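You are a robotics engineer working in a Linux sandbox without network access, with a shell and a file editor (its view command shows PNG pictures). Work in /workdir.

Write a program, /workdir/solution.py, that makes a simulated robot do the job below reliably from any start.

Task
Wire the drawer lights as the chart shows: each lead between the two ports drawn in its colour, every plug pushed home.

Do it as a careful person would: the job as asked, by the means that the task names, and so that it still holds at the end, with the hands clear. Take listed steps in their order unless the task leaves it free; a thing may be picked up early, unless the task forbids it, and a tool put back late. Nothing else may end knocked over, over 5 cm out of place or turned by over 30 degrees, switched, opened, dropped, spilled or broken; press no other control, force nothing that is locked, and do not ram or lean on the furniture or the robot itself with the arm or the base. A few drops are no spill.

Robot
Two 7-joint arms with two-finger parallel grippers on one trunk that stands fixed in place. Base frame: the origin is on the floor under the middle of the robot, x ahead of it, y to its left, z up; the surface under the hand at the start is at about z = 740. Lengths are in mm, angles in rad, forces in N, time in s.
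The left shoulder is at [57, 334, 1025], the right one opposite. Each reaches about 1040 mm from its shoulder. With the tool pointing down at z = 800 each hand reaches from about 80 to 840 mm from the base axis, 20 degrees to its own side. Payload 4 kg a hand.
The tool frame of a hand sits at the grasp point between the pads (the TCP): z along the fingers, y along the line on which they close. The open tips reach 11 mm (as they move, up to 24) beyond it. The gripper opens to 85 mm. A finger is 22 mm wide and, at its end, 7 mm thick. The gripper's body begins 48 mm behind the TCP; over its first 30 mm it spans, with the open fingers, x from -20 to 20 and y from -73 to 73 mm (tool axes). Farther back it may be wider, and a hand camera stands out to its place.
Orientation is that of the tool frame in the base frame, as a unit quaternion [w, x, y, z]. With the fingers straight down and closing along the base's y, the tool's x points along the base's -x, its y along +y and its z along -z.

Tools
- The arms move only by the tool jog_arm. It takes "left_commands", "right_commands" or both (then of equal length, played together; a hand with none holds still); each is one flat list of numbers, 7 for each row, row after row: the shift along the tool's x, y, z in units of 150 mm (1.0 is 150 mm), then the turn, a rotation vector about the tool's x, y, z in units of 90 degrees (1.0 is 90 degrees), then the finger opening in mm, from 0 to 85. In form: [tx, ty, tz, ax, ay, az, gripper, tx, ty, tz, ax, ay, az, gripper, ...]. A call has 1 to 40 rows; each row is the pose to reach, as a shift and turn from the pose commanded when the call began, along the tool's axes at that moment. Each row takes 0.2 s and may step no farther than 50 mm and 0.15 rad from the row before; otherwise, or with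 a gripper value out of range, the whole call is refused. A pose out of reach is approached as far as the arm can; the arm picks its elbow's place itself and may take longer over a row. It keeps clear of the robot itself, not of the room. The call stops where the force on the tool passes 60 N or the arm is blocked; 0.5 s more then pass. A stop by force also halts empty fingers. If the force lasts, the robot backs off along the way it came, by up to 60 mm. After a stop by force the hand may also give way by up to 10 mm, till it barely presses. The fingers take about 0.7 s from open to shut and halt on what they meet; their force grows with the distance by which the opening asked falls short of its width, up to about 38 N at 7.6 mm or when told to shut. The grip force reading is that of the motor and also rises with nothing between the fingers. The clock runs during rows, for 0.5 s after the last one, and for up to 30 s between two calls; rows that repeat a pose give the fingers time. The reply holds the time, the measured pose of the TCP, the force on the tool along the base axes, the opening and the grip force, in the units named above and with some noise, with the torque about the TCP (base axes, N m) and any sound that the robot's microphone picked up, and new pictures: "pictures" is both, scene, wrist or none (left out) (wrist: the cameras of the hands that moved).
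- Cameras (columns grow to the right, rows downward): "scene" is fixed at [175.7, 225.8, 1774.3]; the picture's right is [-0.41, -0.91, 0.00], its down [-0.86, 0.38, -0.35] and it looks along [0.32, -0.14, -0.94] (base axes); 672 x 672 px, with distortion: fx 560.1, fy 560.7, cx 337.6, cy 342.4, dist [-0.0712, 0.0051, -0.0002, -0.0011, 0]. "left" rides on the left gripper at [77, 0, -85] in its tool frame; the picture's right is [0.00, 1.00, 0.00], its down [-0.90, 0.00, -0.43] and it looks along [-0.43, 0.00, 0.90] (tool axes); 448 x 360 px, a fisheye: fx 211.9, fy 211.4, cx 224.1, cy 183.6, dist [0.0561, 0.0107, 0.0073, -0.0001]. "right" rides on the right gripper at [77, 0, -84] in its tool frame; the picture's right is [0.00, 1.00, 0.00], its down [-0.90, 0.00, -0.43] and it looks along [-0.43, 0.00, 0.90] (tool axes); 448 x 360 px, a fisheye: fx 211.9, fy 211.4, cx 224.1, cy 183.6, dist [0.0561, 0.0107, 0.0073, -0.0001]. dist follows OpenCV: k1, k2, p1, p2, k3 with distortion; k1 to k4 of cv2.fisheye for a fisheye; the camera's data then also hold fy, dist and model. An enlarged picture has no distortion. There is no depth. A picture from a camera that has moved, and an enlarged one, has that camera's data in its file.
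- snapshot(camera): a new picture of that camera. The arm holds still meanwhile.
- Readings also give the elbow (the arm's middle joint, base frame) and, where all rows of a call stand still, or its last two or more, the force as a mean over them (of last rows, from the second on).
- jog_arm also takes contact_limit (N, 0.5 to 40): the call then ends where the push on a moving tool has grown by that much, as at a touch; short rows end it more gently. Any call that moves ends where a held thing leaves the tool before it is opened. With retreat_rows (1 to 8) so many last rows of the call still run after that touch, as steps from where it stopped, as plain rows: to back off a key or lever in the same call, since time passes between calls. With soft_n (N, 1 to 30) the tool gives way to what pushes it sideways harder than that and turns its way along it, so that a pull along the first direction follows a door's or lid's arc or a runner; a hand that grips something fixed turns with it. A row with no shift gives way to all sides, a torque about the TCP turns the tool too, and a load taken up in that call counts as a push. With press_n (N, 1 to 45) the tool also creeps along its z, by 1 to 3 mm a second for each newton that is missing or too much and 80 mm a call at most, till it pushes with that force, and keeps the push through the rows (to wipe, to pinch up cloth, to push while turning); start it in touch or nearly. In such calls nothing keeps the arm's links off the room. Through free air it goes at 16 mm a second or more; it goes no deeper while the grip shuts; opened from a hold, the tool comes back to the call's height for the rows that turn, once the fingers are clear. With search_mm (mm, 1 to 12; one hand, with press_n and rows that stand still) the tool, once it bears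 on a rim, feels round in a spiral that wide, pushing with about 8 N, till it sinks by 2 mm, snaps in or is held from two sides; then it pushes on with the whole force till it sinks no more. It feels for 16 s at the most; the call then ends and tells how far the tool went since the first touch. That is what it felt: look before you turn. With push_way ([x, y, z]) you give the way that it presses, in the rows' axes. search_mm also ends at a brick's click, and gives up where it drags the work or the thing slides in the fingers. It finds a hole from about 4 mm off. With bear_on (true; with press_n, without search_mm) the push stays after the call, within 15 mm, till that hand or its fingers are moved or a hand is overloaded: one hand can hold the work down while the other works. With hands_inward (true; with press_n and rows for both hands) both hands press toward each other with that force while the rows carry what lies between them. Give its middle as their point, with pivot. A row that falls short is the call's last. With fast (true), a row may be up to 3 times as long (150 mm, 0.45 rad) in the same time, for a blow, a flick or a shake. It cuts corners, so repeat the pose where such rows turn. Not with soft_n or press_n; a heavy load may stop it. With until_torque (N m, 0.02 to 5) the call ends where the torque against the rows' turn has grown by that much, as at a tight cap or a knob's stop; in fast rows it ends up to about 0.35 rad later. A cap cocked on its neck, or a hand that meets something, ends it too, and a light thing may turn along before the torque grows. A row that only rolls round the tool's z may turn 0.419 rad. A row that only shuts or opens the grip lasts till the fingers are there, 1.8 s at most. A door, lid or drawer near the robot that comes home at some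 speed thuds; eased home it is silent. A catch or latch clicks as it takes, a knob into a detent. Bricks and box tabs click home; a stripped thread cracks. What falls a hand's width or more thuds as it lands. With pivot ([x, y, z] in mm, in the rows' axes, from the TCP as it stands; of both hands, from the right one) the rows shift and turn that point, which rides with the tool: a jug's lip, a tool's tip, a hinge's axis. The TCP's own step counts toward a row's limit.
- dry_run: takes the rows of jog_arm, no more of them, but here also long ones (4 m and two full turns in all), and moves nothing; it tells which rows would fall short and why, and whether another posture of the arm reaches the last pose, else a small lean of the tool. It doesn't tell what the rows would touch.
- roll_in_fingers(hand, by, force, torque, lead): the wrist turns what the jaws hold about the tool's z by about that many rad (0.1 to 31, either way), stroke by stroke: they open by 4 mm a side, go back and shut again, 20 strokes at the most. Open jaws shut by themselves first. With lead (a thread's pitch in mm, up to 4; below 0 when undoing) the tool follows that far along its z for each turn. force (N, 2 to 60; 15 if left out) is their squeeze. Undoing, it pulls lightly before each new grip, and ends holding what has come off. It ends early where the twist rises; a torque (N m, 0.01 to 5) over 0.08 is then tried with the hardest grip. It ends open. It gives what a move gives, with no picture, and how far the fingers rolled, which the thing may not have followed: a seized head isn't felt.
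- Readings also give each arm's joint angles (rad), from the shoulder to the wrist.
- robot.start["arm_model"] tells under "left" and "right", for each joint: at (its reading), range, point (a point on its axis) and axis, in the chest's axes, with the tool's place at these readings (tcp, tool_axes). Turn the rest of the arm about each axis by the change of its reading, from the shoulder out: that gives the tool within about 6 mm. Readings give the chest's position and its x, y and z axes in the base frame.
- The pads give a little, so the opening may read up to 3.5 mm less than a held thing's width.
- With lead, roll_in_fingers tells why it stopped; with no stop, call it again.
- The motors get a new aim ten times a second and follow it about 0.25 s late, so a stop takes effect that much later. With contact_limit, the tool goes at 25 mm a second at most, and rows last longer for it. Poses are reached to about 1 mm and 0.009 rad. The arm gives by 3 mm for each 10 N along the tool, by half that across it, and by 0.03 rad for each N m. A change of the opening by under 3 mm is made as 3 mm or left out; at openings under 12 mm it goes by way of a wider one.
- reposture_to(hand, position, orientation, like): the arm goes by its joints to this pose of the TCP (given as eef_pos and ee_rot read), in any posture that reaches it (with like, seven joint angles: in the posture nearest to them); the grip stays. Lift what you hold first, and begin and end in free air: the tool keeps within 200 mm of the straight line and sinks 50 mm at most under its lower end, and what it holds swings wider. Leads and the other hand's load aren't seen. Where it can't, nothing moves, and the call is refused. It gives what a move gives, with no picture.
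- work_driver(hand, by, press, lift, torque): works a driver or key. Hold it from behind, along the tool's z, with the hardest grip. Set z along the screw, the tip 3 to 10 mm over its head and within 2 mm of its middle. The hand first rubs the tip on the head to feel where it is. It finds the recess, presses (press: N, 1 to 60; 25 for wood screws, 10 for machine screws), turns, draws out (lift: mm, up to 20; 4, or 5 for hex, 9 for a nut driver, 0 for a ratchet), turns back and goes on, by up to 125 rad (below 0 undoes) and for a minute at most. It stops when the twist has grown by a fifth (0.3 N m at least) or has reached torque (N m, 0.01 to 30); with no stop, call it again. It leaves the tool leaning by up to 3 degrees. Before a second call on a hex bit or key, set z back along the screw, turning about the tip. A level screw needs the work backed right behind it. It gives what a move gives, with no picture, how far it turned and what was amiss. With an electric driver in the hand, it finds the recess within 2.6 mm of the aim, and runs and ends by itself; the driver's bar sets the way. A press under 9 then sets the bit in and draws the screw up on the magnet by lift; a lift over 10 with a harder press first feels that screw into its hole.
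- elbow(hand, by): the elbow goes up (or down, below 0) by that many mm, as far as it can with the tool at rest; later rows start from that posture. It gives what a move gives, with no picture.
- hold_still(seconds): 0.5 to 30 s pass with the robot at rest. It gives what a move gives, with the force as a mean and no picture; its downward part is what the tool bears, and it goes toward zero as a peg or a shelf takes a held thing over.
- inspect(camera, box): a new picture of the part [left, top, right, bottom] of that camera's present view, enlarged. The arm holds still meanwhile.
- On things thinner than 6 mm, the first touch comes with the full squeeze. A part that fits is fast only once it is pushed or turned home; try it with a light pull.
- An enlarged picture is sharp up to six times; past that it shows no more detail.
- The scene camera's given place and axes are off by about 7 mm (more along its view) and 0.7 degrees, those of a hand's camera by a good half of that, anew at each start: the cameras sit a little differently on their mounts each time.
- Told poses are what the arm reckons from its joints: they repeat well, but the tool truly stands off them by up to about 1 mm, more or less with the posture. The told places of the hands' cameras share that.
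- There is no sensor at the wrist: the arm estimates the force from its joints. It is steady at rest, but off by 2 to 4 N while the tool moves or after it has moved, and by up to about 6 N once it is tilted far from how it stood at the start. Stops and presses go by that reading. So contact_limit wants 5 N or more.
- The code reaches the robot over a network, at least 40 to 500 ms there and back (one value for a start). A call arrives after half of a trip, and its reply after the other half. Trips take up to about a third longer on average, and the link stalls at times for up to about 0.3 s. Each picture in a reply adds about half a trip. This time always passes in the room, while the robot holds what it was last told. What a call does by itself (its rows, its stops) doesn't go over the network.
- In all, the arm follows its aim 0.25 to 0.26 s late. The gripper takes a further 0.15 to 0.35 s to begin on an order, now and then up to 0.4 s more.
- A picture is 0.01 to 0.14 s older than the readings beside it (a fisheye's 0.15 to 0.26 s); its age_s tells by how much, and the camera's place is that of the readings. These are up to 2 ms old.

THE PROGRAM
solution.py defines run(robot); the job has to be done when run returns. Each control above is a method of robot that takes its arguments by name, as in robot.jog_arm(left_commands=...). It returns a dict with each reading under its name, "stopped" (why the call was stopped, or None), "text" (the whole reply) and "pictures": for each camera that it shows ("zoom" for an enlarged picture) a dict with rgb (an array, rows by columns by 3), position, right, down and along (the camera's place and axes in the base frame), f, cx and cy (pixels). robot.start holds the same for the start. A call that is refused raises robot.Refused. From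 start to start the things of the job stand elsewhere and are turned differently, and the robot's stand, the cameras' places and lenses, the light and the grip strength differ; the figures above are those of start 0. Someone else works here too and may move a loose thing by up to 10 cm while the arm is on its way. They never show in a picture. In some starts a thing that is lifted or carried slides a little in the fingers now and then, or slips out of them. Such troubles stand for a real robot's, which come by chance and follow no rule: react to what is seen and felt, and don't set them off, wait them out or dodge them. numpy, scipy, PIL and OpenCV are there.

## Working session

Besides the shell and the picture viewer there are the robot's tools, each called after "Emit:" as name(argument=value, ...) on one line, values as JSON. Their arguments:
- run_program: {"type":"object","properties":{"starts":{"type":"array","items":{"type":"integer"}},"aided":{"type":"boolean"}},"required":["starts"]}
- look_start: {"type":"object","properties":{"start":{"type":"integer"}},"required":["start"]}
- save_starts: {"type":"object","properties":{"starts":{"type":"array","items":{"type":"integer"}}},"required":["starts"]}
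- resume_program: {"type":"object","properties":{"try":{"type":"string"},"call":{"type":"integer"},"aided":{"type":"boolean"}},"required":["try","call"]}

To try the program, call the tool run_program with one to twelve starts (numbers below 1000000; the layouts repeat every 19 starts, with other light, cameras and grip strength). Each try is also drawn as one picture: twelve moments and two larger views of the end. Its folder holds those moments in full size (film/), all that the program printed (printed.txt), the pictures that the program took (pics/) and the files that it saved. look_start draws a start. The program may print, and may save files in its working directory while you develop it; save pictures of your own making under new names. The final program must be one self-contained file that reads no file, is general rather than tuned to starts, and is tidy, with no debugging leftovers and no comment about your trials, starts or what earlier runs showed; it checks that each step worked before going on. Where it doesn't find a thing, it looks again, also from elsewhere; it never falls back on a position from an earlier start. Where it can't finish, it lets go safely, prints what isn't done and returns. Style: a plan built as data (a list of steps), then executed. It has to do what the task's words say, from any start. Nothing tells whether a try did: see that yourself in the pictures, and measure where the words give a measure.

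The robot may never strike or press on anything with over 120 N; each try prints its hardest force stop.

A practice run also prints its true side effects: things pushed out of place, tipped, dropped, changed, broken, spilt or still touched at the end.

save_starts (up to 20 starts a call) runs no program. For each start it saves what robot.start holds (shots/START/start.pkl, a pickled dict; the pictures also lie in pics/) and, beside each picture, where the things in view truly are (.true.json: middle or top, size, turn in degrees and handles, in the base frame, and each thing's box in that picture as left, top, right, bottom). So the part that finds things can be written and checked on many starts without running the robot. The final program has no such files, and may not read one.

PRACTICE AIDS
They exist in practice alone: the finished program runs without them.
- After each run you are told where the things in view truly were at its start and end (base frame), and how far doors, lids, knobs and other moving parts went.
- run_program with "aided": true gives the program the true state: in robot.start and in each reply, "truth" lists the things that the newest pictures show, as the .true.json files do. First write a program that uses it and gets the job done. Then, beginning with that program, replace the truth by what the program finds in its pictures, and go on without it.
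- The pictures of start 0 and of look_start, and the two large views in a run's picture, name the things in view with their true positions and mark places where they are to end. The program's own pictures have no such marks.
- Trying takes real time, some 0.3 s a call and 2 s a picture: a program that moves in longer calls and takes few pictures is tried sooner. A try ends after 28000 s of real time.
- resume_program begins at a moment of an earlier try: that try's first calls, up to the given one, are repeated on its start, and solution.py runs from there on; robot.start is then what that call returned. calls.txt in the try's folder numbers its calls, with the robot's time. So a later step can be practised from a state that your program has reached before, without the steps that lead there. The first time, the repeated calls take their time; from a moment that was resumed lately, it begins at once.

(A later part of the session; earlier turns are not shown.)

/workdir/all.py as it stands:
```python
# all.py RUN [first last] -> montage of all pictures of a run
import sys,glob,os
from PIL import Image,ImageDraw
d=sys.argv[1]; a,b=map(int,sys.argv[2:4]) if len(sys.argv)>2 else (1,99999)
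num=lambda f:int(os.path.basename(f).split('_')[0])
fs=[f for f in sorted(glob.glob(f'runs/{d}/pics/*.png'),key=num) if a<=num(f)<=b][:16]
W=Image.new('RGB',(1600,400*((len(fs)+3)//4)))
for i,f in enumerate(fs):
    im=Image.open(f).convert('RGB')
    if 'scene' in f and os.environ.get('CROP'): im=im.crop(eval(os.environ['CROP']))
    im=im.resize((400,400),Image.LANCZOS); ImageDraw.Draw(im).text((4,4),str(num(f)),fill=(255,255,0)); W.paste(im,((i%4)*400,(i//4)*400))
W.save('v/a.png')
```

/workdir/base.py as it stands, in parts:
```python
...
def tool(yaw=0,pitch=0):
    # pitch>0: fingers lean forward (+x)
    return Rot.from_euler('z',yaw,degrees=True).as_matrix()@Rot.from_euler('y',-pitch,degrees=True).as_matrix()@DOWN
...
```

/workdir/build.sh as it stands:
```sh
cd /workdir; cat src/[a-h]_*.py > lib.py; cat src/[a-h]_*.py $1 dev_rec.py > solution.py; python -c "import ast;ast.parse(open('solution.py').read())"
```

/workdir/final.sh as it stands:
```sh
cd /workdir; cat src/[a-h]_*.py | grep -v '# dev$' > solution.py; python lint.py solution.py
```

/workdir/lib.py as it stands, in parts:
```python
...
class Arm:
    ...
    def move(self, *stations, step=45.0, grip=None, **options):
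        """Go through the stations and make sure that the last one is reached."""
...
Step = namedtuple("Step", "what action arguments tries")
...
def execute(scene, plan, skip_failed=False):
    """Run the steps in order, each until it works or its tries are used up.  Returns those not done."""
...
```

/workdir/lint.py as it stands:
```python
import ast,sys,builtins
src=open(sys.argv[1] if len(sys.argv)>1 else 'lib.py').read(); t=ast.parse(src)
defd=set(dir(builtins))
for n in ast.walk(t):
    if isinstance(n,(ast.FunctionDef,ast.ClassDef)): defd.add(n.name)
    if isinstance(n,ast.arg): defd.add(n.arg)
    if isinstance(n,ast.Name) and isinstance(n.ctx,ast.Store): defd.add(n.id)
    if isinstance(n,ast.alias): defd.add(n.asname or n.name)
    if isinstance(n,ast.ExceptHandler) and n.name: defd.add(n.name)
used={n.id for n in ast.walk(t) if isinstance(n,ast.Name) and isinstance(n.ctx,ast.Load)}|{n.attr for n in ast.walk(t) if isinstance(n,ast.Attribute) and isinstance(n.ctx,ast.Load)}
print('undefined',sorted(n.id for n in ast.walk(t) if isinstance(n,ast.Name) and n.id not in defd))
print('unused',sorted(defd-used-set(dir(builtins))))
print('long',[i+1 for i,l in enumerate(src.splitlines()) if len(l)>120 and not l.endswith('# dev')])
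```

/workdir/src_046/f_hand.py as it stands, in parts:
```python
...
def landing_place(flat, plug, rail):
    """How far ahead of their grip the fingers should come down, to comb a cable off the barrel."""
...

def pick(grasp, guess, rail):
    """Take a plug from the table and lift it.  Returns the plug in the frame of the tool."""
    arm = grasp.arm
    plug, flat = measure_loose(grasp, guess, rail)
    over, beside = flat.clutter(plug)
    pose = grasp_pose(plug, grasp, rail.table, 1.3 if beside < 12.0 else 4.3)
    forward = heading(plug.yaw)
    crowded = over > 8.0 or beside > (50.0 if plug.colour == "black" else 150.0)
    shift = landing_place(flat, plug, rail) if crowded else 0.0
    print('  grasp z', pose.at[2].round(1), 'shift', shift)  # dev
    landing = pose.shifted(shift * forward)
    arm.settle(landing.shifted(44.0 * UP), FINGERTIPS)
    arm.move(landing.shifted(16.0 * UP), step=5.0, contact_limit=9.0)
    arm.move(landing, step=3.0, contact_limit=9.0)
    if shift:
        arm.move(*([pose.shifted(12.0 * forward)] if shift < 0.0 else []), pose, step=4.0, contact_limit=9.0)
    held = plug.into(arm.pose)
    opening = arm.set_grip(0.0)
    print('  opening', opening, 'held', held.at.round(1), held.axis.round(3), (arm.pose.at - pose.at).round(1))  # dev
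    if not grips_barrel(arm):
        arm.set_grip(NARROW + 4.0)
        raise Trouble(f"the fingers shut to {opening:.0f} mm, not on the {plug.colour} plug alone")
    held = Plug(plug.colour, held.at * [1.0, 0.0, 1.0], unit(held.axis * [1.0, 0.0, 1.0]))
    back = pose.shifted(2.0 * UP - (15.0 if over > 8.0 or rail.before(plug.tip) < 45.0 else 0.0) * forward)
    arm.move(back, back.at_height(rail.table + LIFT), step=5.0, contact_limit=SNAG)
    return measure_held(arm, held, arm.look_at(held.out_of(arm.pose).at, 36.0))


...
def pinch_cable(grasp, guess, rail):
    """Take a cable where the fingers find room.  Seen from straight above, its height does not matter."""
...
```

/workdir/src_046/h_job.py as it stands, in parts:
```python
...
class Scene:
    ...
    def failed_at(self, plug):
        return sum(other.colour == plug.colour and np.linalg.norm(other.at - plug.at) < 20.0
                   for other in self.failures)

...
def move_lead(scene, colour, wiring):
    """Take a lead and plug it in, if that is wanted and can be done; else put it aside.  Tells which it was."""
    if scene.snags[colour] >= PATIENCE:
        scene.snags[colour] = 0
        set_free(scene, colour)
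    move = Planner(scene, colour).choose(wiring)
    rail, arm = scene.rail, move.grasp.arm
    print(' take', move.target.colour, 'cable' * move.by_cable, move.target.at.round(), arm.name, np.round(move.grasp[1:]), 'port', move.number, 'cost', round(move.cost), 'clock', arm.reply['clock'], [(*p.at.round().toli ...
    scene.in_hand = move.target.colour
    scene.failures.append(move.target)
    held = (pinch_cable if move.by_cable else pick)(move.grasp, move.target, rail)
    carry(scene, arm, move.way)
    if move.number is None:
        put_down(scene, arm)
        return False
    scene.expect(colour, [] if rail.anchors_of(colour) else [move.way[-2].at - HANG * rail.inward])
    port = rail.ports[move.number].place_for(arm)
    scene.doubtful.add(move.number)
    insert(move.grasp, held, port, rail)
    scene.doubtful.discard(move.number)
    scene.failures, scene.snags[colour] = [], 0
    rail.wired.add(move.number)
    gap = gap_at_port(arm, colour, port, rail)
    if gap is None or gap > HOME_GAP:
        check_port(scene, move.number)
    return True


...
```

```bash
cd /workdir && cat src/b_arm.py dev_rec.py; sed -n '402,412p;420,426p' runs/046_start1968/calls.txt | cut -c1-260; python all.py 046_start1968 395 460
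```

```text
# ---------------------------------------------------------------- the arms

class Arm:
    """One arm with its gripper and its camera."""

    WRIST = 310.0                  # from the TCP back to the middle of the wrist
    REACH = (265.0, 700.0)         # comfortable distances from the shoulder to the wrist

    def __init__(self, robot, name):
        self.robot, self.name = robot, name
        self.side = 1.0 if name == "left" else -1.0
        self.reply = robot.start
        self.aim = read_pose(self.reading("eef_pos"), self.reading("ee_rot"))
        self.grip = 85.0
        self.heard = ""
        self.mount = np.zeros(6)
        self.home = Pose(np.array([400.0, self.side * 400.0, TABLE_Z + 300.0]))
        self.shoulder = np.array(robot.start["chest position"]) + robot.start["arm_model"][name]["point"][1]
        self.lens = robot.start["pictures"][name]
        lens_axes = np.array([self.lens["right"], self.lens["down"], self.lens["along"]]).T
        self.camera_at = (self.lens["position"] - self.aim.at) @ self.aim.axes
        self.camera_axes = self.aim.axes.T @ lens_axes

    def note(self, reply):
        self.reply = reply
        self.heard += "".join(line for line in reply["text"].splitlines() if line.startswith("heard"))

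    def reading(self, what):
        return self.reply[f"{self.name}_{what}"]

    @property
    def pose(self):
        pose = read_pose(self.reading("eef_pos"), self.reading("ee_rot"))
        return pose._replace(yaw=self.aim.yaw + wrap(pose.yaw - self.aim.yaw))

    def overreach(self, pose):
        """By how far a pose lies outside the arm's comfortable reach."""
        span = np.linalg.norm(pose.at - self.WRIST * pose.axes[:, 2] - self.shoulder)
        return max(0.0, self.REACH[0] - span, span - self.REACH[1])

    def leaning(self, pose):
        """The pose with the least lean away from the shoulder that brings it within reach."""
        away = pose.at - self.shoulder
        ahead, left = unit(np.array([away @ heading(pose.yaw), away @ heading(pose.yaw + 90.0)]))
        poses = [pose._replace(pitch=lean * ahead, roll=lean * left) for lean in range(0, 33, 8)]
        return min(poses, key=self.overreach)

    def commands(self, poses):
        """The rows for these poses.  They count from the pose last commanded."""
        axes, rows = self.aim.axes, []
        for pose in poses:
            turn = Rotation.from_matrix(axes.T @ pose.axes).as_rotvec(degrees=True)
            rows += [*((pose.at - self.aim.at) @ axes / 150.0), *(turn / 90.0), self.grip]
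        return {f"{self.name}_commands": [float(value) for value in rows]}

    def rows_through(self, stations, step, turn_step=8.0):
        rows, last = [], self.aim
        for pose in stations:
            turn = sum(abs(a - b) for a, b in zip(last[1:], pose[1:]))
            count = int(np.ceil(max(np.linalg.norm(pose.at - last.at) / step, turn / turn_step, 1)))
            rows += [last.toward(pose, (k + 1) / count) for k in range(count)]
            last = pose
        return rows

    def can_reach(self, *stations):
        reply = self.robot.dry_run(**self.commands(self.rows_through(stations, 150.0, 45.0)))
        return "fall short" not in reply["text"]

    def jog(self, poses, **options):
        """Run these rows and tell whether they ran to their end."""
        for first in range(0, len(poses), 40):
            rows = poses[first:first + 40]
            self.note(self.robot.jog_arm(**self.commands(rows), **options))
            self.aim = rows[-1]
            if self.reply["stopped"]:
                self.aim = rows[len(rows) // 2]
                self.aim = self.pose
                return False
        return True

    def move(self, *stations, step=45.0, grip=None, **options):
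        """Go through the stations and make sure that the last one is reached."""
        self.grip = self.grip if grip is None else grip
        goal = stations[-1]
        for way in (stations, [goal]):
            if not self.jog(self.rows_through(way, step) + [goal], **options):
                raise Trouble(self.reply["stopped"].partition(";")[0])
            pose = self.pose
            gap, turn = np.linalg.norm(pose.at - goal.at), Rotation.from_matrix(pose.axes.T @ goal.axes).magnitude()
            if gap < 4.0 and turn < 0.04:
                self.aim = goal.toward(pose, 0.3)
                return
            self.aim = pose
            if np.linalg.norm(self.reading("contact_force")) > 8.0:
                break
        raise Trouble(f"the {self.name} arm fell short of {np.round(goal.at)}")

    def feel_along(self, stations, limit, step=15.0):
        """Go through the stations as far as nothing holds the tool back.  Tells whether nothing did."""
        free = self.jog(self.rows_through(stations, step), contact_limit=limit)
        self.aim = self.pose
        return free

    def settle(self, pose, point=np.zeros(3), **options):
        """Move to a pose and trim it, until this point of the tool is where it should be."""
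        for _ in range(3):
            self.move(pose, **options)
            self.aim = self.pose
            if np.linalg.norm(self.aim.at - pose.at + (self.aim.axes - pose.axes) @ point) < 0.45:
                return

        self.grip = opening
        self.jog([self.aim] * 3)
        return self.reading("opening")

    def route(self, pose, over=TABLE_Z + 120.0):
        """The stations on the way to a pose, over the things on the table."""
        if np.linalg.norm((pose.at - self.aim.at)[:2]) < 15.0 and abs(pose.yaw - self.aim.yaw) < 15.0:
            return [pose]
        return [end.at_height(over) for end in (self.aim, pose) if end.at[2] < over] + [pose]

    def travel(self, pose, over=TABLE_Z + 120.0, grip=None):
        self.move(*self.route(pose, over), grip=grip)

    def park(self):
        if np.linalg.norm(self.aim.at - self.home.at) > 10.0:
            self.travel(self.home)

    def take_working_posture(self):
        """Turn the wrist over, so that the tool can swivel far to both sides.  That is done with
        the tool nearly in line with the forearm, where it hardly moves the hand."""
        for pitch, x in ((32.0, 500.0), (40.0, 540.0), (25.0, 460.0), (36.0, 560.0)):
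            pose = Pose(np.array([x, self.side * 300.0, TABLE_Z + 220.0]), pitch=pitch)
            self.travel(pose)
            qx, qy, qz, qw = Rotation.from_matrix(pose.axes).as_quat()
            try:
                self.reply = self.robot.reposture_to(
                    hand=self.name, position=[float(v) for v in pose.at], orientation=[qw, qx, qy, qz],
                    like=[self.side * 0.5, 0.25, self.side * 0.5, 2.2, self.side * 2.4, -0.3, self.side * 0.7])
            except self.robot.Refused:
                continue
            self.aim = self.pose
            self.travel(self.home)
            joints = self.reading("joint angles")
            if joints[1] > 0.0 > joints[5] and self.side * joints[4] > 0.0:
                return
        self.travel(self.home)

    def facing(self, target, distance, pose, dip=0.0):
        """The pose with that orientation from which the camera sees the target at that distance,
        dip degrees under the middle of its picture."""
        sight = self.camera_axes @ np.array([0.0, np.sin(np.radians(dip)), np.cos(np.radians(dip))])
        return pose.putting(self.camera_at + self.mount_shift + distance * sight, target)

    @property
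    def mount_shift(self):
        return self.camera_axes @ self.mount[:3]

    def zoom(self, box):
        self.note(self.robot.hold_still(seconds=0.7))
        picture = self.robot.inspect(camera=self.name, box=[float(v) for v in box])["pictures"]["zoom"]
        return View(picture, self.mount)

    def zoom_ahead(self, left, top, right, bottom):
        """An enlarged picture of a box whose sides are given from the middle of the lens."""
        x, y = self.lens["cx"], self.lens["cy"]
        return self.zoom([x + left, max(y + top, 0.0), x + right, y + bottom])

    def look_at(self, target, radius):
        """An enlarged picture of what lies within the radius round the target."""
        pose, lens = self.pose, self.lens
        x, y, z = ((target - pose.at) @ pose.axes - self.camera_at - self.mount_shift) @ self.camera_axes
        angle = np.arctan2(np.hypot(x, y), z)
        bent = angle * (1.0 + sum(k * angle ** (2 * n + 2) for n, k in enumerate(lens["dist"])))
        middle = np.array([lens["cx"], lens["cy"]]) + lens["f"] * bent * unit(np.array([x, y]) + 1e-9)
        half = max(37.0, lens["f"] * np.arctan2(radius, np.linalg.norm([x, y, z])))
        size = np.array(lens["rgb"].shape[1::-1]) - 1.0
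        middle = np.clip(middle, 20.0, size - 20.0)
        return self.zoom([*np.maximum(middle - half, 0.0), *np.minimum(middle + half, size)])



import zlib,pickle,builtins,base64,copy,sys,types
def _dump(job):
    d={k:v for k,v in job.__dict__.items() if k not in('left','right','arms','Refused')}
    def plain(v):
        if isinstance(v,Rail): return ('Rail',plain(v.__dict__))
        if isinstance(v,tuple) and hasattr(v,'_fields'): return ('nt',type(v).__name__,[plain(x) for x in v])
        if isinstance(v,list): return [plain(x) for x in v]
        if isinstance(v,dict): return {k:plain(x) for k,x in v.items()}
        if isinstance(v,np.ndarray) and v.ndim==2 and len(v)>20: return v.round().astype(np.float16)
        return copy.deepcopy(v)
    arms=[{k:(dict(v,rgb=np.zeros(v['rgb'].shape[:2]+(0,))) if k=='lens' else v) for k,v in a.__dict__.items() if k not in('robot','reply')} for a in job.arms]
    return pickle.dumps((plain(d),plain(arms)))
def _load(blob,robot):
    def back(v):
        if isinstance(v,tuple) and v[:1]==('Rail',):
            r=Rail.__new__(Rail); r.__dict__.update(back(v[1])); return r
        if isinstance(v,tuple) and v[:1]==('nt',): return globals()[v[1]](*[back(x) for x in v[2]])
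        if isinstance(v,list): return [back(x) for x in v]
        if isinstance(v,dict): return {k:back(x) for k,x in v.items()}
        if isinstance(v,np.ndarray) and v.dtype==np.float16: return v.astype(float)
        return v
    d,arms=map(back,pickle.loads(zlib.decompress(base64.b64decode(blob))))
    job=Scene.__new__(Scene); job.__dict__.update(d); job.snags=Counter(d.get('snags',{})); job.tangles=Counter(d.get('tangles',{})); job.hooks=Counter(d.get('hooks',{})); job.order=list(job.order); job.riders=d.get('riders',[]); job.arms=[]; job.Refused=robot.Refused
    for s in arms:
        a=Arm.__new__(Arm); a.__dict__.update(s); a.robot=robot; job.arms.append(a)
    job.left,job.right=job.arms; _JOB[:]=[job]
    r=robot.hold_still(seconds=0.5)
    for a in job.arms: a.reply=r
    return job
_JOB=[]
_init=Scene.__init__
def _init2(s,r): _init(s,r); _JOB[:]=[s]
Scene.__init__=_init2
class _Rec:
    def __init__(s,r): s.r=r; s.start=r.start; s.Refused=r.Refused; s.log=[('start',{},s.strip(r.start))]; s.states={}
    def strip(s,r):
        r=dict(r); r['pictures']={k:{a:(b if a!='rgb' else cv2.imencode('.jpg',b,[1,96,cv2.IMWRITE_JPEG_SAMPLING_FACTOR,cv2.IMWRITE_JPEG_SAMPLING_FACTOR_444])[1]) for a,b in p.items()} for k,p in (r.get('pictures') or {}).items()}; return r
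    def __getattr__(s,n):
        def f(**kw):
            if _JOB and n!='dry_run': s.states[len(s.log)-1]=zlib.compress(_dump(_JOB[0]))
            try: r=getattr(s.r,n)(**kw)
            except s.r.Refused as e:
                s.log.append((n,kw,{'refused':str(e)})); raise
            s.log.append((n,kw,s.strip(r))); return r
        return f
_run=run
def run(robot):
    rec=_Rec(robot); globals()['REC']=rec
    def pr(*a,**k):
        builtins.print(f'[{len(rec.log)-1}]',*a,file=open('dev.txt','a'),**k)
        if str(a[0]).startswith(('Not done','All leads')): builtins.print(*a)
    globals()['print']=pr
    try: (experiment(_load(STATE,rec)) if 'STATE' in globals() else _run(rec))
    finally:
        pickle.dump(rec.log,open('rec.pkl','wb')); pickle.dump(rec.states,open('states.pkl','wb'))
402 880.1 s jog_arm
403 881.6 s hold_still
404 881.9 s inspect
405 883.6 s jog_arm
406 884.8 s jog_arm
407 886.0 s jog_arm
408 888.2 s jog_arm
409 890.4 s jog_arm
410 893.0 s jog_arm
411 902.1 s jog_arm
412 905.1 s jog_arm
420 915.8 s hold_still
421 916.1 s inspect
422 917.7 s jog_arm
423 919.9 s jog_arm
424 922.3 s jog_arm
425 923.9 s jog_arm
426 933.0 s jog_arm
```

View /workdir/v/a.png

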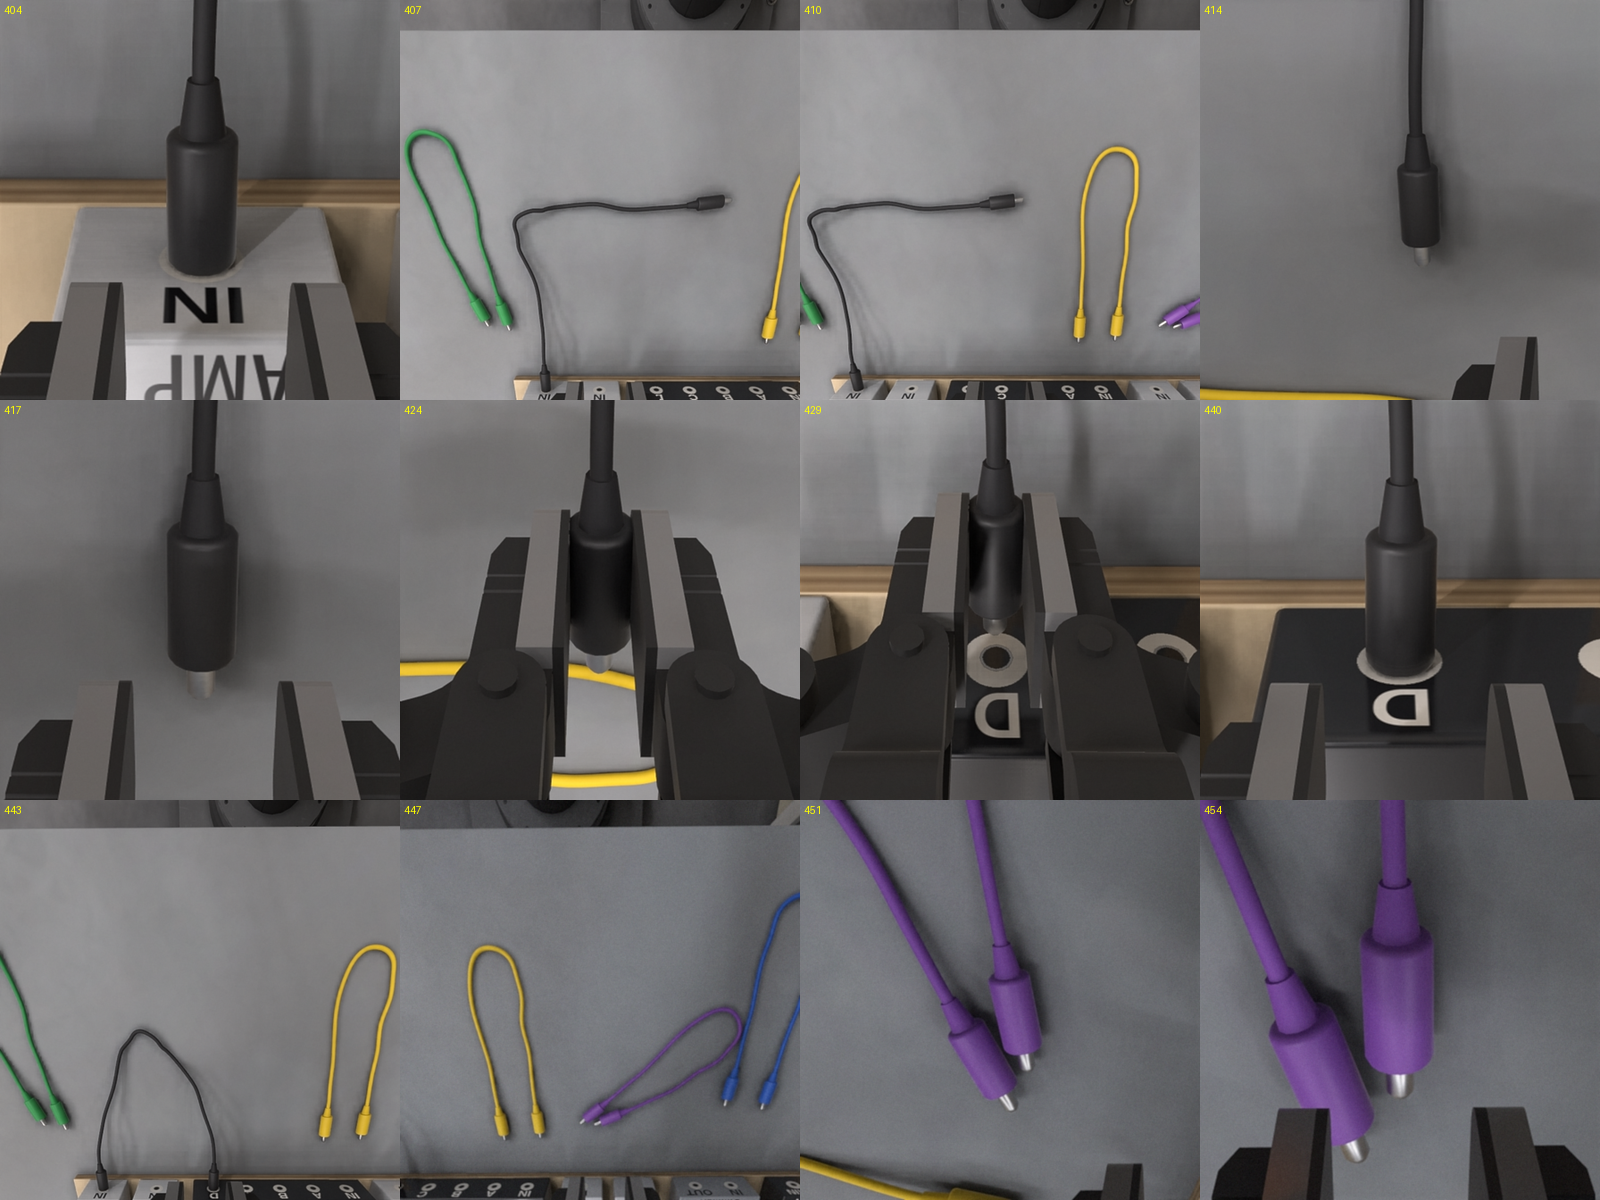

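```bash
cd /workdir && sed -n '/^\[398\]/,/^\[415\]/p' runs/046_start1987/dev.txt | cut -c1-160 | head -12;  sed -n '/^\[346\]/,/^\[365\]/p' runs/046_start2006/dev.txt | cut -c1-160 | head -12; echo; sed -n '/^\[295\]/,/^\[312\]/p' runs/046_start1987/dev.txt | cut -c1-160 | head -12; sed -n '/^\[547\]/,/^\[562\]/p' runs/046_start1945/dev.txt | cut -c1-160 | head; grep -h -B1 -A1 "shift [-1-9]" runs/0[2-4]*/dev.txt | grep -E "plug \[|shift|opening|: " | cut -c1-130 | tail -90
```

```text
[398]  take purple  [623. 122. 747.] left [-60.   6. -16.] port 10 cost 27 clock 777.5 [(575.0, 127.0, 1190.0, -60.0, 6.0, 5.0), (510.0, -212.0, 1190.0, -0.0, 2
[401]   first [622.4 122.6 746.5] -65.1 1.0 guess [623. 122. 747.] -60
[404]   plug [622.4 122.7 746.8] -65.0 -0.6 1.0 [ 0. 82.] over table 0.3
[404]   grasp z 769.5 shift 0.0
[410]   opening 12.7 held [-3.8  0.8 23.4] [-0.995  0.003  0.104] [-0.4  0.1 -0.1]
[413]   in hand [-3.  -0.4 23.3] [-0.995  0.002  0.104] tip [-24.5  -0.4  25.6] 1.0 12.7
[415]   carried True [ 650. -106.  869.] [0.0, -1.8, 0.4] 12.7
[346]  take purple  [623. 122. 746.] left [-70.   6. -16.] port 10 cost 30 clock 776.3 [(575.0, 127.0, 1190.0, -70.0, 5.0, 6.0), (510.0, -211.0, 1190.0, 0.0, 20
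[349]   first [622.3 122.  746.4] -66.2 1.0 guess [623. 122. 746.] -70
[352]   plug [622.3 121.9 746.2] -65.8 0.1 1.0 [ 0. 99.] over table -0.2
[352]   grasp z 769.3 shift 0.0
[359]   opening 12.7 held [-2.5 -0.2 23.3] [-0.994 -0.006  0.107] [-0.4 -0.1 -0.9]
[363]   in hand [-4.  -0.4 23.3] [-0.994  0.004  0.107] tip [-25.4  -0.3  25.6] 1.0 12.7
[365]   carried True [ 652. -104.  870.] [-0.4, -3.1, 1.4] 12.7

[295]  take black  [ 606. -384.  747.] right [10.  0.  0.] port 13 cost 19 clock 551.5 [(574.0, -384.0, 1190.0, 10.0, 8.0, -2.0), (525.0, -147.0, 1190.0, -0.0, 
[298]   first [ 599.3 -384.7  746.5] 4.9 0.88 guess [ 606. -384.  747.] 10
[301]   plug [ 599.  -384.5  747.1] 4.4 -0.3 0.86 [ 20. 304.] over table 0.6
[301]   grasp z 768.5 shift 39.0
[308]   opening 12.7 held [-2.7 -0.2 22.3] [-1.     0.     0.004] [0.2 0.2 0. ]
[311]   in hand [ 0.7  0.  22.4] [-1.    -0.003  0.005] tip [-20.9  -0.   22.5] 1.0 12.7
[311] the first black plug: the black plug has shifted in the fingers
[313]   carried True [ 603. -222.  819.] [1.5, 0.1, 1.0] 12.7
[315]   laid down [ 603. -222.  769.] 0
[323]  find black -194 [(589.0, -166.0, 20, 1.29, 0.0, 0.0), (604.0, -223.0, 10, 1.25, 0.0, 0.0), (435.0, -261.0, 170, 0.86, 0.0, 0.0)]
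[323]   bends black green 136 40
[324]  take black  [ 604. -223.  747.] right [10.  0.  0.] port 13 cost -1 clock 631.6 [(575.0, -223.0, 1190.0, 10.0, 8.0, 0.0), (570.0, -118.0, 1190.0, -0.0, 7
[547]  take red  [444. 578. 746.] left [-20.   0.  -0.] port 3 cost 11 clock 1053.9 [(425.0, 579.0, 1190.0, -20.0, 0.0, 0.0), (390.0, 485.0, 1190.0, -0.0, 0.0, 
[550]   first [442.7 579.2 746.1] -17.1 1.0 guess [444. 578. 746.] -20
[553]   plug [442.8 579.3 745.9] -17.1 -0.1 1.0 [  0. 143.] over table -0.1
[553]   grasp z 768.0 shift 30.0
[558]   opening 12.8 held [-3.6  0.1 22.3] [-1.    -0.008 -0.002] [0.3 0.  0.4]
[561]   in hand [-0.3 -0.8 22.5] [-1.    -0.    -0.002] tip [-21.9  -0.8  22.5] 1.0 12.8
[561] the first red plug: the red plug has shifted in the fingers
[563]   carried True [454. 370. 820.] [0.8, -0.3, 0.4] 12.8
[565]   laid down [454. 369. 768.] 0
[573]  find red 327 [(426.0, 283.0, -40, 1.35, 0.0, 0.0), (457.0, 371.0, 0, 1.33, 0.0, 0.0), (326.0, 369.0, 150, 0.9, 0.0, 12.0)]
[471]   plug [404.  336.  746.3] -63.4 -1.4 0.99 [  0. 221.] over table 0.6
[471]   grasp z 767.7 shift 24.0
[478]   opening 12.8 held [-3.5  0.1 21.7] [-1.    -0.     0.003] [-0.2  0.4 -0.1]
[218]   plug [524.  155.5 746.1] -25.1 -0.2 1.0 [  0. 232.] over table -0.3
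[218]   grasp z 768.3 shift 39.0
[223]   opening 12.9 held [-2.8  0.6 22.1] [-1.    -0.002  0.001] [ 0.  -0.5  0.2]
[354]   plug [ 480.9 -178.2  748.7] -72.6 -7.1 0.6 [  0. 160.] over table 2.4
[354]   grasp z 768.3 shift -24.0
[361]   opening 0.0 held [-2.7  0.5 20.1] [-0.992 -0.001  0.124] [0.6 0.7 0.8]
[1096]   plug [ 591.4 -213.8  746.9] 104.5 0.8 0.83 [22. 87.] over table 0.6
[1096]   grasp z 768.3 shift 39.0
[1103]   opening 12.9 held [-3.3 -0.9 21.6] [-1.    -0.001 -0.005] [-0.3 -0.3  0.6]
[14]   plug [ 450.5 -202.7  747.4] 80.1 2.6 0.86 [  0. 232.] over table 1.1
[14]   grasp z 768.3 shift 39.0
[21]   opening 5.3 held [-2.9  0.  22.1] [-1.     0.     0.006] [0.1 0.2 0.1]
[14]   plug [ 450.5 -202.4  747. ] 80.1 3.4 0.85 [  0. 235.] over table 0.6
[14]   grasp z 768.3 shift 39.0
[19]   opening 5.3 held [-3.3 -0.2 22.1] [-1.     0.002  0.001] [-0.2 -0.1  0. ]
[35]   plug [ 440.2 -227.6  747.8] 90.8 3.6 0.95 [  0. 252.] over table 1.5
[35]   grasp z 768.3 shift 39.0
[40]   opening 12.9 held [-2.7  0.6 20.5] [-0.998 -0.001 -0.062] [0.6 0.4 0. ]
[11]   plug [ 548.3 -177.4  747.8] -52.4 -5.2 0.99 [  0. 285.] over table 1.5
[11]   grasp z 768.3 shift 27.0
[16]   opening 12.9 held [-3.2 -0.8 20.3] [-0.996 -0.002  0.093] [ 0.4  0.5 -0.3]
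[260]   plug [ 513.8 -178.   747.7] 76.9 -2.7 0.56 [  0. 112.] over table 1.9
[260]   grasp z 767.8 shift 24.0
[266]   opening 12.8 held [-3.   0.9 22.4] [-1.    -0.001 -0.   ] [ 0.4 -0.3  0.3]
[465]   plug [404.8 334.4 744.8] -63.1 0.3 0.99 [  0. 177.] over table -1.5
[465]   grasp z 768.3 shift 24.0
[472]   opening 12.8 held [-2.8  0.3 22. ] [-1.    -0.005 -0.001] [-0.2 -0.4  0. ]
[304]   plug [ 548.  -174.2  746.9] -55.1 -5.5 0.99 [  0. 284.] over table 0.5
[304]   grasp z 768.4 shift 27.0
[310]   opening 12.7 held [-3.5 -0.2 21.7] [-0.995  0.002  0.098] [-0.2  0.5  0.1]
[364]   plug [ 582.7 -142.   747.3] 75.7 0.6 0.84 [ 0. 85.] over table 0.9
[364]   grasp z 768.4 shift 21.0
[369]   opening 12.7 held [-3.2  0.6 22.6] [-1.    -0.002  0.002] [ 0.4 -0.3 -0.2]
[302]   plug [ 531.4 -149.8  747.3] -47.7 -5.5 0.92 [  0. 250.] over table 1.2
[302]   grasp z 768.1 shift 24.0
[309]   opening 12.8 held [-1.  -0.2 22.5] [-0.995  0.007  0.095] [ 0.  -0.8  1.7]
[363]   plug [ 492.8 -120.8  747.4] 108.5 -4.0 1.0 [  0. 104.] over table 1.3
[363]   grasp z 768.1 shift 39.0
[368]   opening 5.1 held [-3.1 -0.3 20.9] [-0.998  0.004  0.067] [-0.2 -0.1  0.3]
[553]   plug [442.8 579.3 745.9] -17.1 -0.1 1.0 [  0. 143.] over table -0.1
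[553]   grasp z 768.0 shift 30.0
[558]   opening 12.8 held [-3.6  0.1 22.3] [-1.    -0.008 -0.002] [0.3 0.  0.4]
[301]   plug [ 599.  -384.5  747.1] 4.4 -0.3 0.86 [ 20. 304.] over table 0.6
[301]   grasp z 768.5 shift 39.0
[308]   opening 12.7 held [-2.7 -0.2 22.3] [-1.     0.     0.004] [0.2 0.2 0. ]
```

```bash
cd /workdir && cat > t20.py <<'E'
import glob,re
rows=[]
for f in sorted(glob.glob('runs/0[1-4]*/dev.txt')):
    L=open(f).read().splitlines()
    col=None
    for i,l in enumerate(L):
        m=re.search(r' take (\w+)',l)
        if m: col=m.group(1)
        m=re.search(r'   plug \[.*\] .* \[ *([\d.]+) +([\d.]+)\] over table',l)
        if m and i+2<len(L) and 'shift' in L[i+1]:
            o,b=map(float,m.groups())
            if b>=55 and o<=8:
                rows.append((b,col,f[5:-8],L[i+1].split('shift')[1],L[i+2][:60], L[i+4][:70] if i+4<len(L) and ': ' in L[i+4] else ''))
for r in sorted(rows): print(*r)
E
python t20.py | cut -c1-200 | awk '$1<175' | tail -70
```

```text
69.0 purple 021_start6  0.0 [352]   opening 12.7 held [-2.7  0.1 21.7] [-1.    -0.003 -0 
70.0 green 022_start24  0.0 [196]   opening 12.7 held [-3.3 -0.1 22.1] [-1.    -0.002 -0 
71.0 green 021_start6  0.0 [289]   opening 12.7 held [-3.4 -0.2 21.7] [-1.    -0.001  0 
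72.0 blue 018_start4  0.0 [330]   opening 12.8 held [-2.8  0.6 21.8] [-1.    -0.001  0 
73.0 orange 015_start6  0.0 [552]   opening 12.7 held [-3.1  0.1 22.1] [-0.998 -0.001  0 
73.0 orange 018_start4  0.0 [610]   opening 12.8 held [-2.7  0.2 22.1] [-1.     0.002 -0 
74.0 green 022_start30  0.0 [756]   opening 12.9 held [-2.9  0.2 22.1] [-1.     0.006 -0 [760] the first green plug: the right arm met something on its way to 
74.0 purple 022_start30  0.0 [380]   opening 12.9 held [-3.1 -0.6 21.9] [-1.     0.003  0 
75.0 green 018_start1  0.0 [1014]   opening 12.9 held [-2.8 -0.  22.3] [-1.     0.001 - 
76.0 blue 018_start7  0.0 [680]   opening 12.8 held [-2.8 -0.1 22.2] [-1.    -0.007 -0 
78.0 black 021_start6  0.0 [569]   opening 12.7 held [-2.7 -0.  21.8] [-1.    -0.001 -0 
78.0 green 022_start30  0.0 [811]   opening 12.9 held [-2.8 -0.5 22.3] [-1.     0.004  0 [815] the first green plug: the right arm met something on its way to 
79.0 blue 046_start1926  0.0 [153]   opening 12.7 held [-2.9 -0.6 24.3] [-1.    -0.001 -0 
80.0 black 032_start30  0.0 [106] the first black plug: stopped in row 6 (right hand): t [123] the first black plug: the black lead cannot be taken
82.0 purple 046_start1987  0.0 [410]   opening 12.7 held [-3.8  0.8 23.4] [-0.995  0.003  0 
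83.0 green 022_start24  0.0 [785]   opening 12.7 held [-3.  -0.6 21.6] [-1. -0.  0.] [ 0 
84.0 black 024_start30  0.0 [271] second: the right arm fell short of [604. -89. 768.] 
84.0 green 022_start31  0.0 [265]   opening 12.9 held [-3.3 -0.5 21.4] [-1.     0.002 -0 
85.0 black 034_start125  21.0 [369]   opening 12.7 held [-3.2  0.6 22.6] [-1.    -0.002  0 [372] the first black plug: the black plug has shifted in the fingers
85.0 green 015_start6  0.0 [705]   opening 12.7 held [-2.9  0.5 21.9] [-1.     0.004  0 
85.0 purple 034_start144  0.0 [465]   opening 12.8 held [-3.4  1.  23.8] [-0.995 -0.005  0 
89.0 green 022_start29  0.0 [644]   opening 12.8 held [-2.5  0.3 21.8] [-1.    -0.001  0 [648] the first green plug: the right arm met something on its way to 
89.0 purple 034_start125  0.0 [487]   opening 12.7 held [-2.6  0.1 22.8] [-0.994 -0.     0 
91.0 orange 018_start8  0.0 [517]   opening 12.7 held [-3.1 -0.5 21.9] [-1.     0.002  0 
92.0 green 022_start29  0.0 [664]   opening 12.8 held [-2.6 -0.4 21.7] [-1.    -0.009 -0 
97.0 green 022_start33  0.0 [610]   opening 12.7 held [-3.   0.5 20.8] [-0.996  0.001  0 
97.0 purple 030_start30  0.0 [405] making room for the green lead: stopped in row 7 (left 
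98.0 green 021_start6  0.0 [603]   opening 12.7 held [-3.2  0.2 22.3] [-1.    -0.001  0 
98.0 purple 030_start30  0.0 [429]   opening 12.4 held [-3.2 -1.4 24.1] [-1.    -0.005  0 
99.0 orange 018_start7  0.0 [835]   opening 12.8 held [-3.1  0.8 22.6] [-0.998  0.007  0 
99.0 purple 046_start2006  0.0 [359]   opening 12.7 held [-2.5 -0.2 23.3] [-0.994 -0.006  0 
102.0 green 022_start30  0.0 [224]   opening 12.9 held [-2.3  0.1 21.5] [-1.     0.001 -0 
102.0 green 022_start31  0.0 [596]   opening 12.9 held [-2.9 -0.2 20.9] [-0.996  0.001  0 
102.0 red 018_start0  0.0 [599]   opening 12.9 held [-2.7 -0.  21.5] [-1.    -0.     0 
102.0 yellow 018_start6  0.0 [571]   opening 12.7 held [-3.6 -0.3 21.5] [-0.993  0.001  0 
104.0 black 034_start144  39.0 [368]   opening 5.1 held [-3.1 -0.3 20.9] [-0.998  0.004  0. 
105.0 green 022_start21  0.0 [594]   opening 12.9 held [-2.8  0.7 20.5] [-0.99   0.004  0 
105.0 green 022_start30  0.0 [839]   opening 12.9 held [-3.  -0.1 19. ] [-0.993 -0.001  0 [843] the first green plug: the right arm met something on its way to 
110.0 red 022_start20  0.0 [511]   opening 12.8 held [-2.5 -0.3 22.3] [-1.     0.002  0 
111.0 purple 018_start7  0.0 [1135]   opening 12.8 held [-3.3 -0.5 20.9] [-1.    -0.      
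111.0 purple 046_start1968  0.0 [424] the first purple plug: stopped in row 7 (left hand): t 
112.0 black 034_start119  24.0 [266]   opening 12.8 held [-3.   0.9 22.4] [-1.    -0.001 -0 
112.0 green 018_start7  0.0 [223]   opening 12.8 held [-2.9  0.1 22.7] [-1.     0.001  0 
115.0 green 021_start7  0.0 [643]   opening 12.8 held [-3.2 -0.6 21. ] [-0.996  0.002  0 
115.0 purple 022_start30  0.0 [325]   opening 12.4 held [-3.6 -1.2 26.1] [-0.994  0.002  0 
116.0 orange 018_start8  0.0 [572]   opening 12.7 held [-2.8 -0.1 20.4] [-0.999 -0.002  0 [576] plug 2 of the orange lead: the left arm met something on its way
118.0 black 022_start24  0.0 [259]   opening 12.7 held [-2.7 -0.3 19.4] [-0.977 -0.001  0 
119.0 yellow 018_start6  0.0 [499]   opening 12.7 held [-2.8 -0.7 22.4] [-1.    -0.002 -0 
121.0 green 018_start8  0.0 [178]   opening 12.7 held [-3.1 -0.3 21.9] [-1.     0.004  0 
126.0 purple 046_start1968  0.0 [457] the first purple plug: stopped in row 7 (left hand): t 
128.0 purple 046_start1968  0.0 [409] the first purple plug: the left arm fell short of [621 
129.0 purple 018_start0  0.0 [331]   opening 12.9 held [-2.9 -0.2 20.8] [-0.996  0.006  0 
129.0 purple 034_start131  0.0 [328]   opening 12.7 held [-3.6 -0.2 22.1] [-1.     0.003  0 
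130.0 purple 018_start9  0.0 [328]   opening 12.8 held [-2.6  0.2 22.1] [-1.     0.002  0 
132.0 green 015_start6  0.0 [669] plug 1 of the green lead: the right arm was stopped: s 
132.0 red 018_start4  0.0 [448]   opening 12.8 held [-2.9  0.7 18.8] [-0.982 -0.001  0 
135.0 green 022_start30  0.0 [879]   opening 12.9 held [-2.9  0.4 21.3] [-0.997  0.001 -0 [883] the second green plug: the right arm met something on its way to
136.0 green 018_start0  0.0 [745]   opening 12.9 held [-3.5  0.3 19.4] [-0.983  0.003  0 
136.0 green 022_start30  0.0 [784]   opening 12.9 held [-2.8  0.1 21.6] [-1.    -0.003  0 [788] the first green plug: the right arm met something on its way to 
142.0 orange 022_start27  0.0 [156]   opening 12.8 held [-2.5 -0.1 21.7] [-1.     0.     0 
142.0 purple 018_start0  0.0 [311] plug 2 of the purple lead: the right arm fell short of 
143.0 red 046_start1945  30.0 [558]   opening 12.8 held [-3.6  0.1 22.3] [-1.    -0.008 -0 [561] the first red plug: the red plug has shifted in the fingers
147.0 orange 018_start3  0.0 [227]   opening 12.9 held [-2.9 -0.1 22.1] [-1.    -0.001  0 [230] plug 2 of the orange lead: the orange plug has shifted in the fi
149.0 purple 046_start1968  0.0 [441] the first purple plug: stopped in row 7 (left hand): t 
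156.0 orange 018_start1  0.0 [1429]   opening 12.9 held [-2.5  1.3 23.4] [-1.     0.006   
160.0 purple 022_start30  -24.0 [361]   opening 0.0 held [-2.7  0.5 20.1] [-0.992 -0.001  0. 
167.0 orange 018_start8  0.0 [705]   opening 12.7 held [-3.1 -0.1 18.2] [-0.993  0.     0 [709] plug 2 of the orange lead: the left arm met something on its way
168.0 green 018_start4  0.0 [744]   opening 12.8 held [-3.1 -0.6 22. ] [-1.     0.    -0 
170.0 green 018_start4  0.0 [642]   opening 12.8 held [-2.4 -0.8 19.6] [-0.994  0.003  0 
171.0 blue 018_start7  0.0 [713]   opening 12.8 held [-2.5  0.1 22.2] [-1.     0.    -0 
```

```bash
cd /workdir && cat resume.sh ex.sh sub.py; cat x7.py | head -20; cat > ed14.py <<'E'
import re
def rep(f,a,b):
    s=open(f).read(); assert s.count(a)==1,(f,a); open(f,'w').write(s.replace(a,b))
rep('src/f_hand.py','''def pick(grasp, guess, rail):
    """Take a plug from the table and lift it.  Returns the plug in the frame of the tool."""''','''def pick(grasp, guess, rail, again):
    """Take a plug from the table and lift it.  Returns the plug in the frame of the tool.  Where it is
    crowded, or has to be tried again, the fingers come down at a clearer place and slide to it."""''')
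rep('src/f_hand.py','shift = landing_place(flat, plug, rail) if crowded else 0.0','shift = landing_place(flat, plug, rail) if crowded or again else 0.0')
rep('src/h_job.py','''    scene.in_hand = move.target.colour
    scene.failures.append(move.target)
    held = (pinch_cable if move.by_cable else pick)(move.grasp, move.target, rail)
''','''    scene.in_hand, again = move.target.colour, scene.failed_at(move.target) > 0
    scene.failures.append(move.target)
    held = pinch_cable(move.grasp, move.target, rail) if move.by_cable else pick(move.grasp, move.target, rail, again)
''')
E
python ed14.py
```

```text
# resume.sh RUN CALL experiment.py
cd /workdir; python -c "
import pickle,base64
print('STATE=',base64.b64encode(pickle.load(open('runs/$1/states.pkl','rb'))[$2]))" > /tmp/state.py; cat $3 >> /tmp/state.py; sh build.sh /tmp/state.py
# ex.sh RUN CALL COLOUR [WIRED]
cd /workdir; (cat e16.py; echo "C='$3'"; echo "WIRED=${4:-None}") > /tmp/e.py; sh resume.sh $1 $2 /tmp/e.py
def sub(f,a,b):
    f='/workdir/src/'+f; s=open(f).read(); assert s.count(a)==1,(f,a,s.count(a)); open(f,'w').write(s.replace(a,b))
def between(f,a,b,new):
    f='/workdir/src/'+f; s=open(f).read(); i=s.index(a); j=s.index(b,i) if b else len(s); open(f,'w').write(s[:i]+new+s[j:])

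def experiment(job):
    robot=job.left.robot; arm=job.right
    t=job.left.pose.at
    def show():
        arm.look_at(job.left.pose.at-[0,0,10],70.)
        robot.snapshot(camera='left')
    arm.travel(arm.facing(t,300.,Pose(None,70.,50.)))
    show()
    job.left.set_grip(85.); show(); print(job.left.reading('contact_force'))
    job.left.jog(job.left.rows_through([job.left.aim.shifted(60*UP)],5.),contact_limit=6.); show(); print(job.left.reading('contact_force'),job.left.pose)
```

```bash
cd /workdir && cat > e17.py <<'E'

def experiment(job):
    execute(job,[Step("the first purple plug", begin_lead, ('purple',), 4)])
E
sed -n '410,414p' runs/046_start1968/calls.txt; sh resume.sh 046_start1968 411 e17.py
```

```text
410 893.0 s jog_arm
411 902.1 s jog_arm
412 905.1 s jog_arm
413 906.6 s hold_still
414 906.9 s inspect
```

Emit:
resume_program(try="046_start1968", call=411)

```text
start 1968: the program ran to its end; ended at 1096 s after 68 calls; force stops 0; side effects: none; picture: runs/047_start1968/film.png
truly, at the start (base frame, mm): orange lead middle [550.0, 182.0, 744.0]; orange plug middle [653.0, 218.0, 746.0], turned -83.0 degrees; orange plug middle [660.0, 175.0, 746.0], turned -85.0 degrees; red lead middle [476.0, 434.0, 743.0]; red plug middle [581.0, 465.0, 746.0], turned -86.0 degrees; red plug middle [585.0, 419.0, 746.0], turned -86.0 degrees; yellow lead middle [522.0, 3.0, 743.0]; yellow plug middle [628.0, 32.0, 746.0], turned -87.0 degrees; yellow plug middle [630.0, -14.0, 746.0], turned -87.0 degrees; blue lead middle [482.0, 296.0, 743.0]; blue plug middle [591.0, 308.0, 746.0], turned -96.0 degrees; blue plug middle [586.0, 263.0, 746.0], turned -96.0 degrees; green lead middle [504.0, -256.0, 745.0]; green plug middle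 [616.0, -282.0, 746.0], turned -114.0 degrees; green plug middle [576.0, -337.0, 746.0], turned -122.0 degrees; purple lead middle [539.0, 137.0, 744.0]
truly, at the end (base frame, mm): orange lead middle [588.0, 440.0, 755.0]; orange plug middle [692.0, 475.0, 774.0], turned -90.0 degrees; orange plug middle [692.0, 400.0, 774.0], turned -90.0 degrees; red lead middle [497.0, 542.0, 743.0]; red plug middle [596.0, 592.0, 747.0], turned -75.0 degrees; red plug middle [607.0, 539.0, 747.0], turned -78.0 degrees; yellow lead middle [522.0, 3.0, 743.0]; yellow plug middle [628.0, 32.0, 746.0], turned -87.0 degrees; yellow plug middle [630.0, -14.0, 746.0], turned -87.0 degrees; blue lead middle [482.0, 296.0, 743.0]; blue plug middle [591.0, 308.0, 746.0], turned -96.0 degrees; blue plug middle [586.0, 263.0, 747.0], turned -96.0 degrees; green lead middle [507.0, -379.0, 743.0]; green plug middle [613.0, -341.0, 747.0], turned -78.0 degrees; green plug middle [609.0, -369.0, 746.0], turned -69.0 degrees; purple lead middle [539.0, -131.0, 749.0]
```

```bash
cd /workdir && cut -c1-170 runs/047_start1968/dev.txt
```

```text
[1] STEP the first purple plug
[4]  find purple 113 [(615.0, 101.0, -50, 1.34, 0.0, 136.0), (623.0, 123.0, -70, 1.31, 0.0, 103.0)]
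[4]   bends purple blue 113 31
[5]  take purple  [623. 123. 746.] left [-70.   6. -16.] port 10 cost 54 clock 907.8 [(575.0, 128.0, 1190.0, -70.0, 5.0, 6.0), (510.0, -209.0, 1190.0, -0.0, 20.0, -25.0),
[8]   first [623.9 120.9 746.3] -67.2 1.0 guess [623. 123. 746.] -70
[11]   plug [624.  121.  746.3] -66.6 0.8 1.0 [  0. 114.] over table 0.1
[11]   grasp z 769.2 shift -33.0
[17]   opening 12.9 held [-3.  -0.  23.8] [-0.994 -0.005  0.106] [ 0.1 -0.1  0.5]
[20]   in hand [-8.7 -0.  24. ] [-0.995  0.005  0.103] tip [-30.2   0.1  26.2] 0.98 12.9
[20] the first purple plug: the purple plug has shifted in the fingers
[22]   carried True [602. -81. 821.] [-1.2, -1.6, -0.7] 12.9
[24]   laid down [603. -81. 772.] 0
[33]  find purple -108 [(599.0, -141.0, -20, 1.35, 0.0, 0.0), (614.0, -76.0, -10, 1.32, 0.0, 0.0)]
[34]  take purple  [614. -76. 746.] right [-10.   0.   0.] port 10 cost 0 clock 1002.6 [(575.0, -76.0, 1190.0, -10.0, 13.0, 10.0), (539.0, -269.0, 1190.0, -0.0, 0.0, 0.0)
[37]   first [612.4 -76.7 746.3] -15.5 1.0 guess [614. -76. 746.] -10
[40]   plug [612.2 -76.7 746. ] -14.0 -4.9 1.0 [0. 0.] over table -0.2
[40]   grasp z 765.2 shift 0.0
[46]   opening 12.9 held [-3.4 -0.2 19.6] [-0.996  0.001  0.088] [-0.3  0.3  0.4]
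[49]   in hand [-3.1  0.6 19.6] [-0.996  0.001  0.088] tip [-24.6   0.6  21.5] 1.0 12.9
[51]   carried True [ 654. -109.  869.] [0.1, -1.1, 0.0] 12.9
[54]   in hand [-3.6  0.3 19.6] [-0.996 -0.001  0.088] tip [-25.1   0.3  21.5] 1.0 12.9
[54]   hole off [ 0.    0.29 -0.35] [0.82]
[58]   push 14.0 tip [ 4.6 -0.1 -1.4] [-8.6, -1.9, 0.7] [-0.1  4.4  0. ]  1079.4
[59]   push 20.0 tip [ 9.9 -0.2 -1.6] [-10.6, -2.2, 1.2] [-0.1  4.2  0. ] heard: snap 1081.2
[60]   push 23.0 tip [ 9.9 -0.1 -1.6] [-24.4, -5.7, 5.1] [-0.   3.7 -0.3] heard: snap 1083.0
[61]   eased [10.  -0.1 -1.5] [0.0, 0.2, -4.3]
[65]   home? purple [ 0.6 -0.2 -0. ] 1.0
```

```bash
cd /workdir && sh final.sh; cp -r src src_048; cp solution.py final_048.py; md5sum solution.py; wc -l solution.py; grep -n "print(" solution.py; awk 'length>120' solution.py | wc -l; grep -n -iE "dev|debug|start [0-9]|trial|open\(" solution.py
```

```text
undefined []
unused ['_', '__init__']
long []
34aaee8733cf161f58e4abb732f6756e  solution.py
1693 solution.py
1673:                print(f"{step.what}: {trouble}")
1693:    print("Not done: " + "; ".join(undone) if undone else "All leads are wired.")
0
437:        """Whether a hand that reaches down to the table there would meet a device or a wired plug."""
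580:    drawn devices a line across the sheet meets every lead twice; the longest order that many lines show wins."""
```

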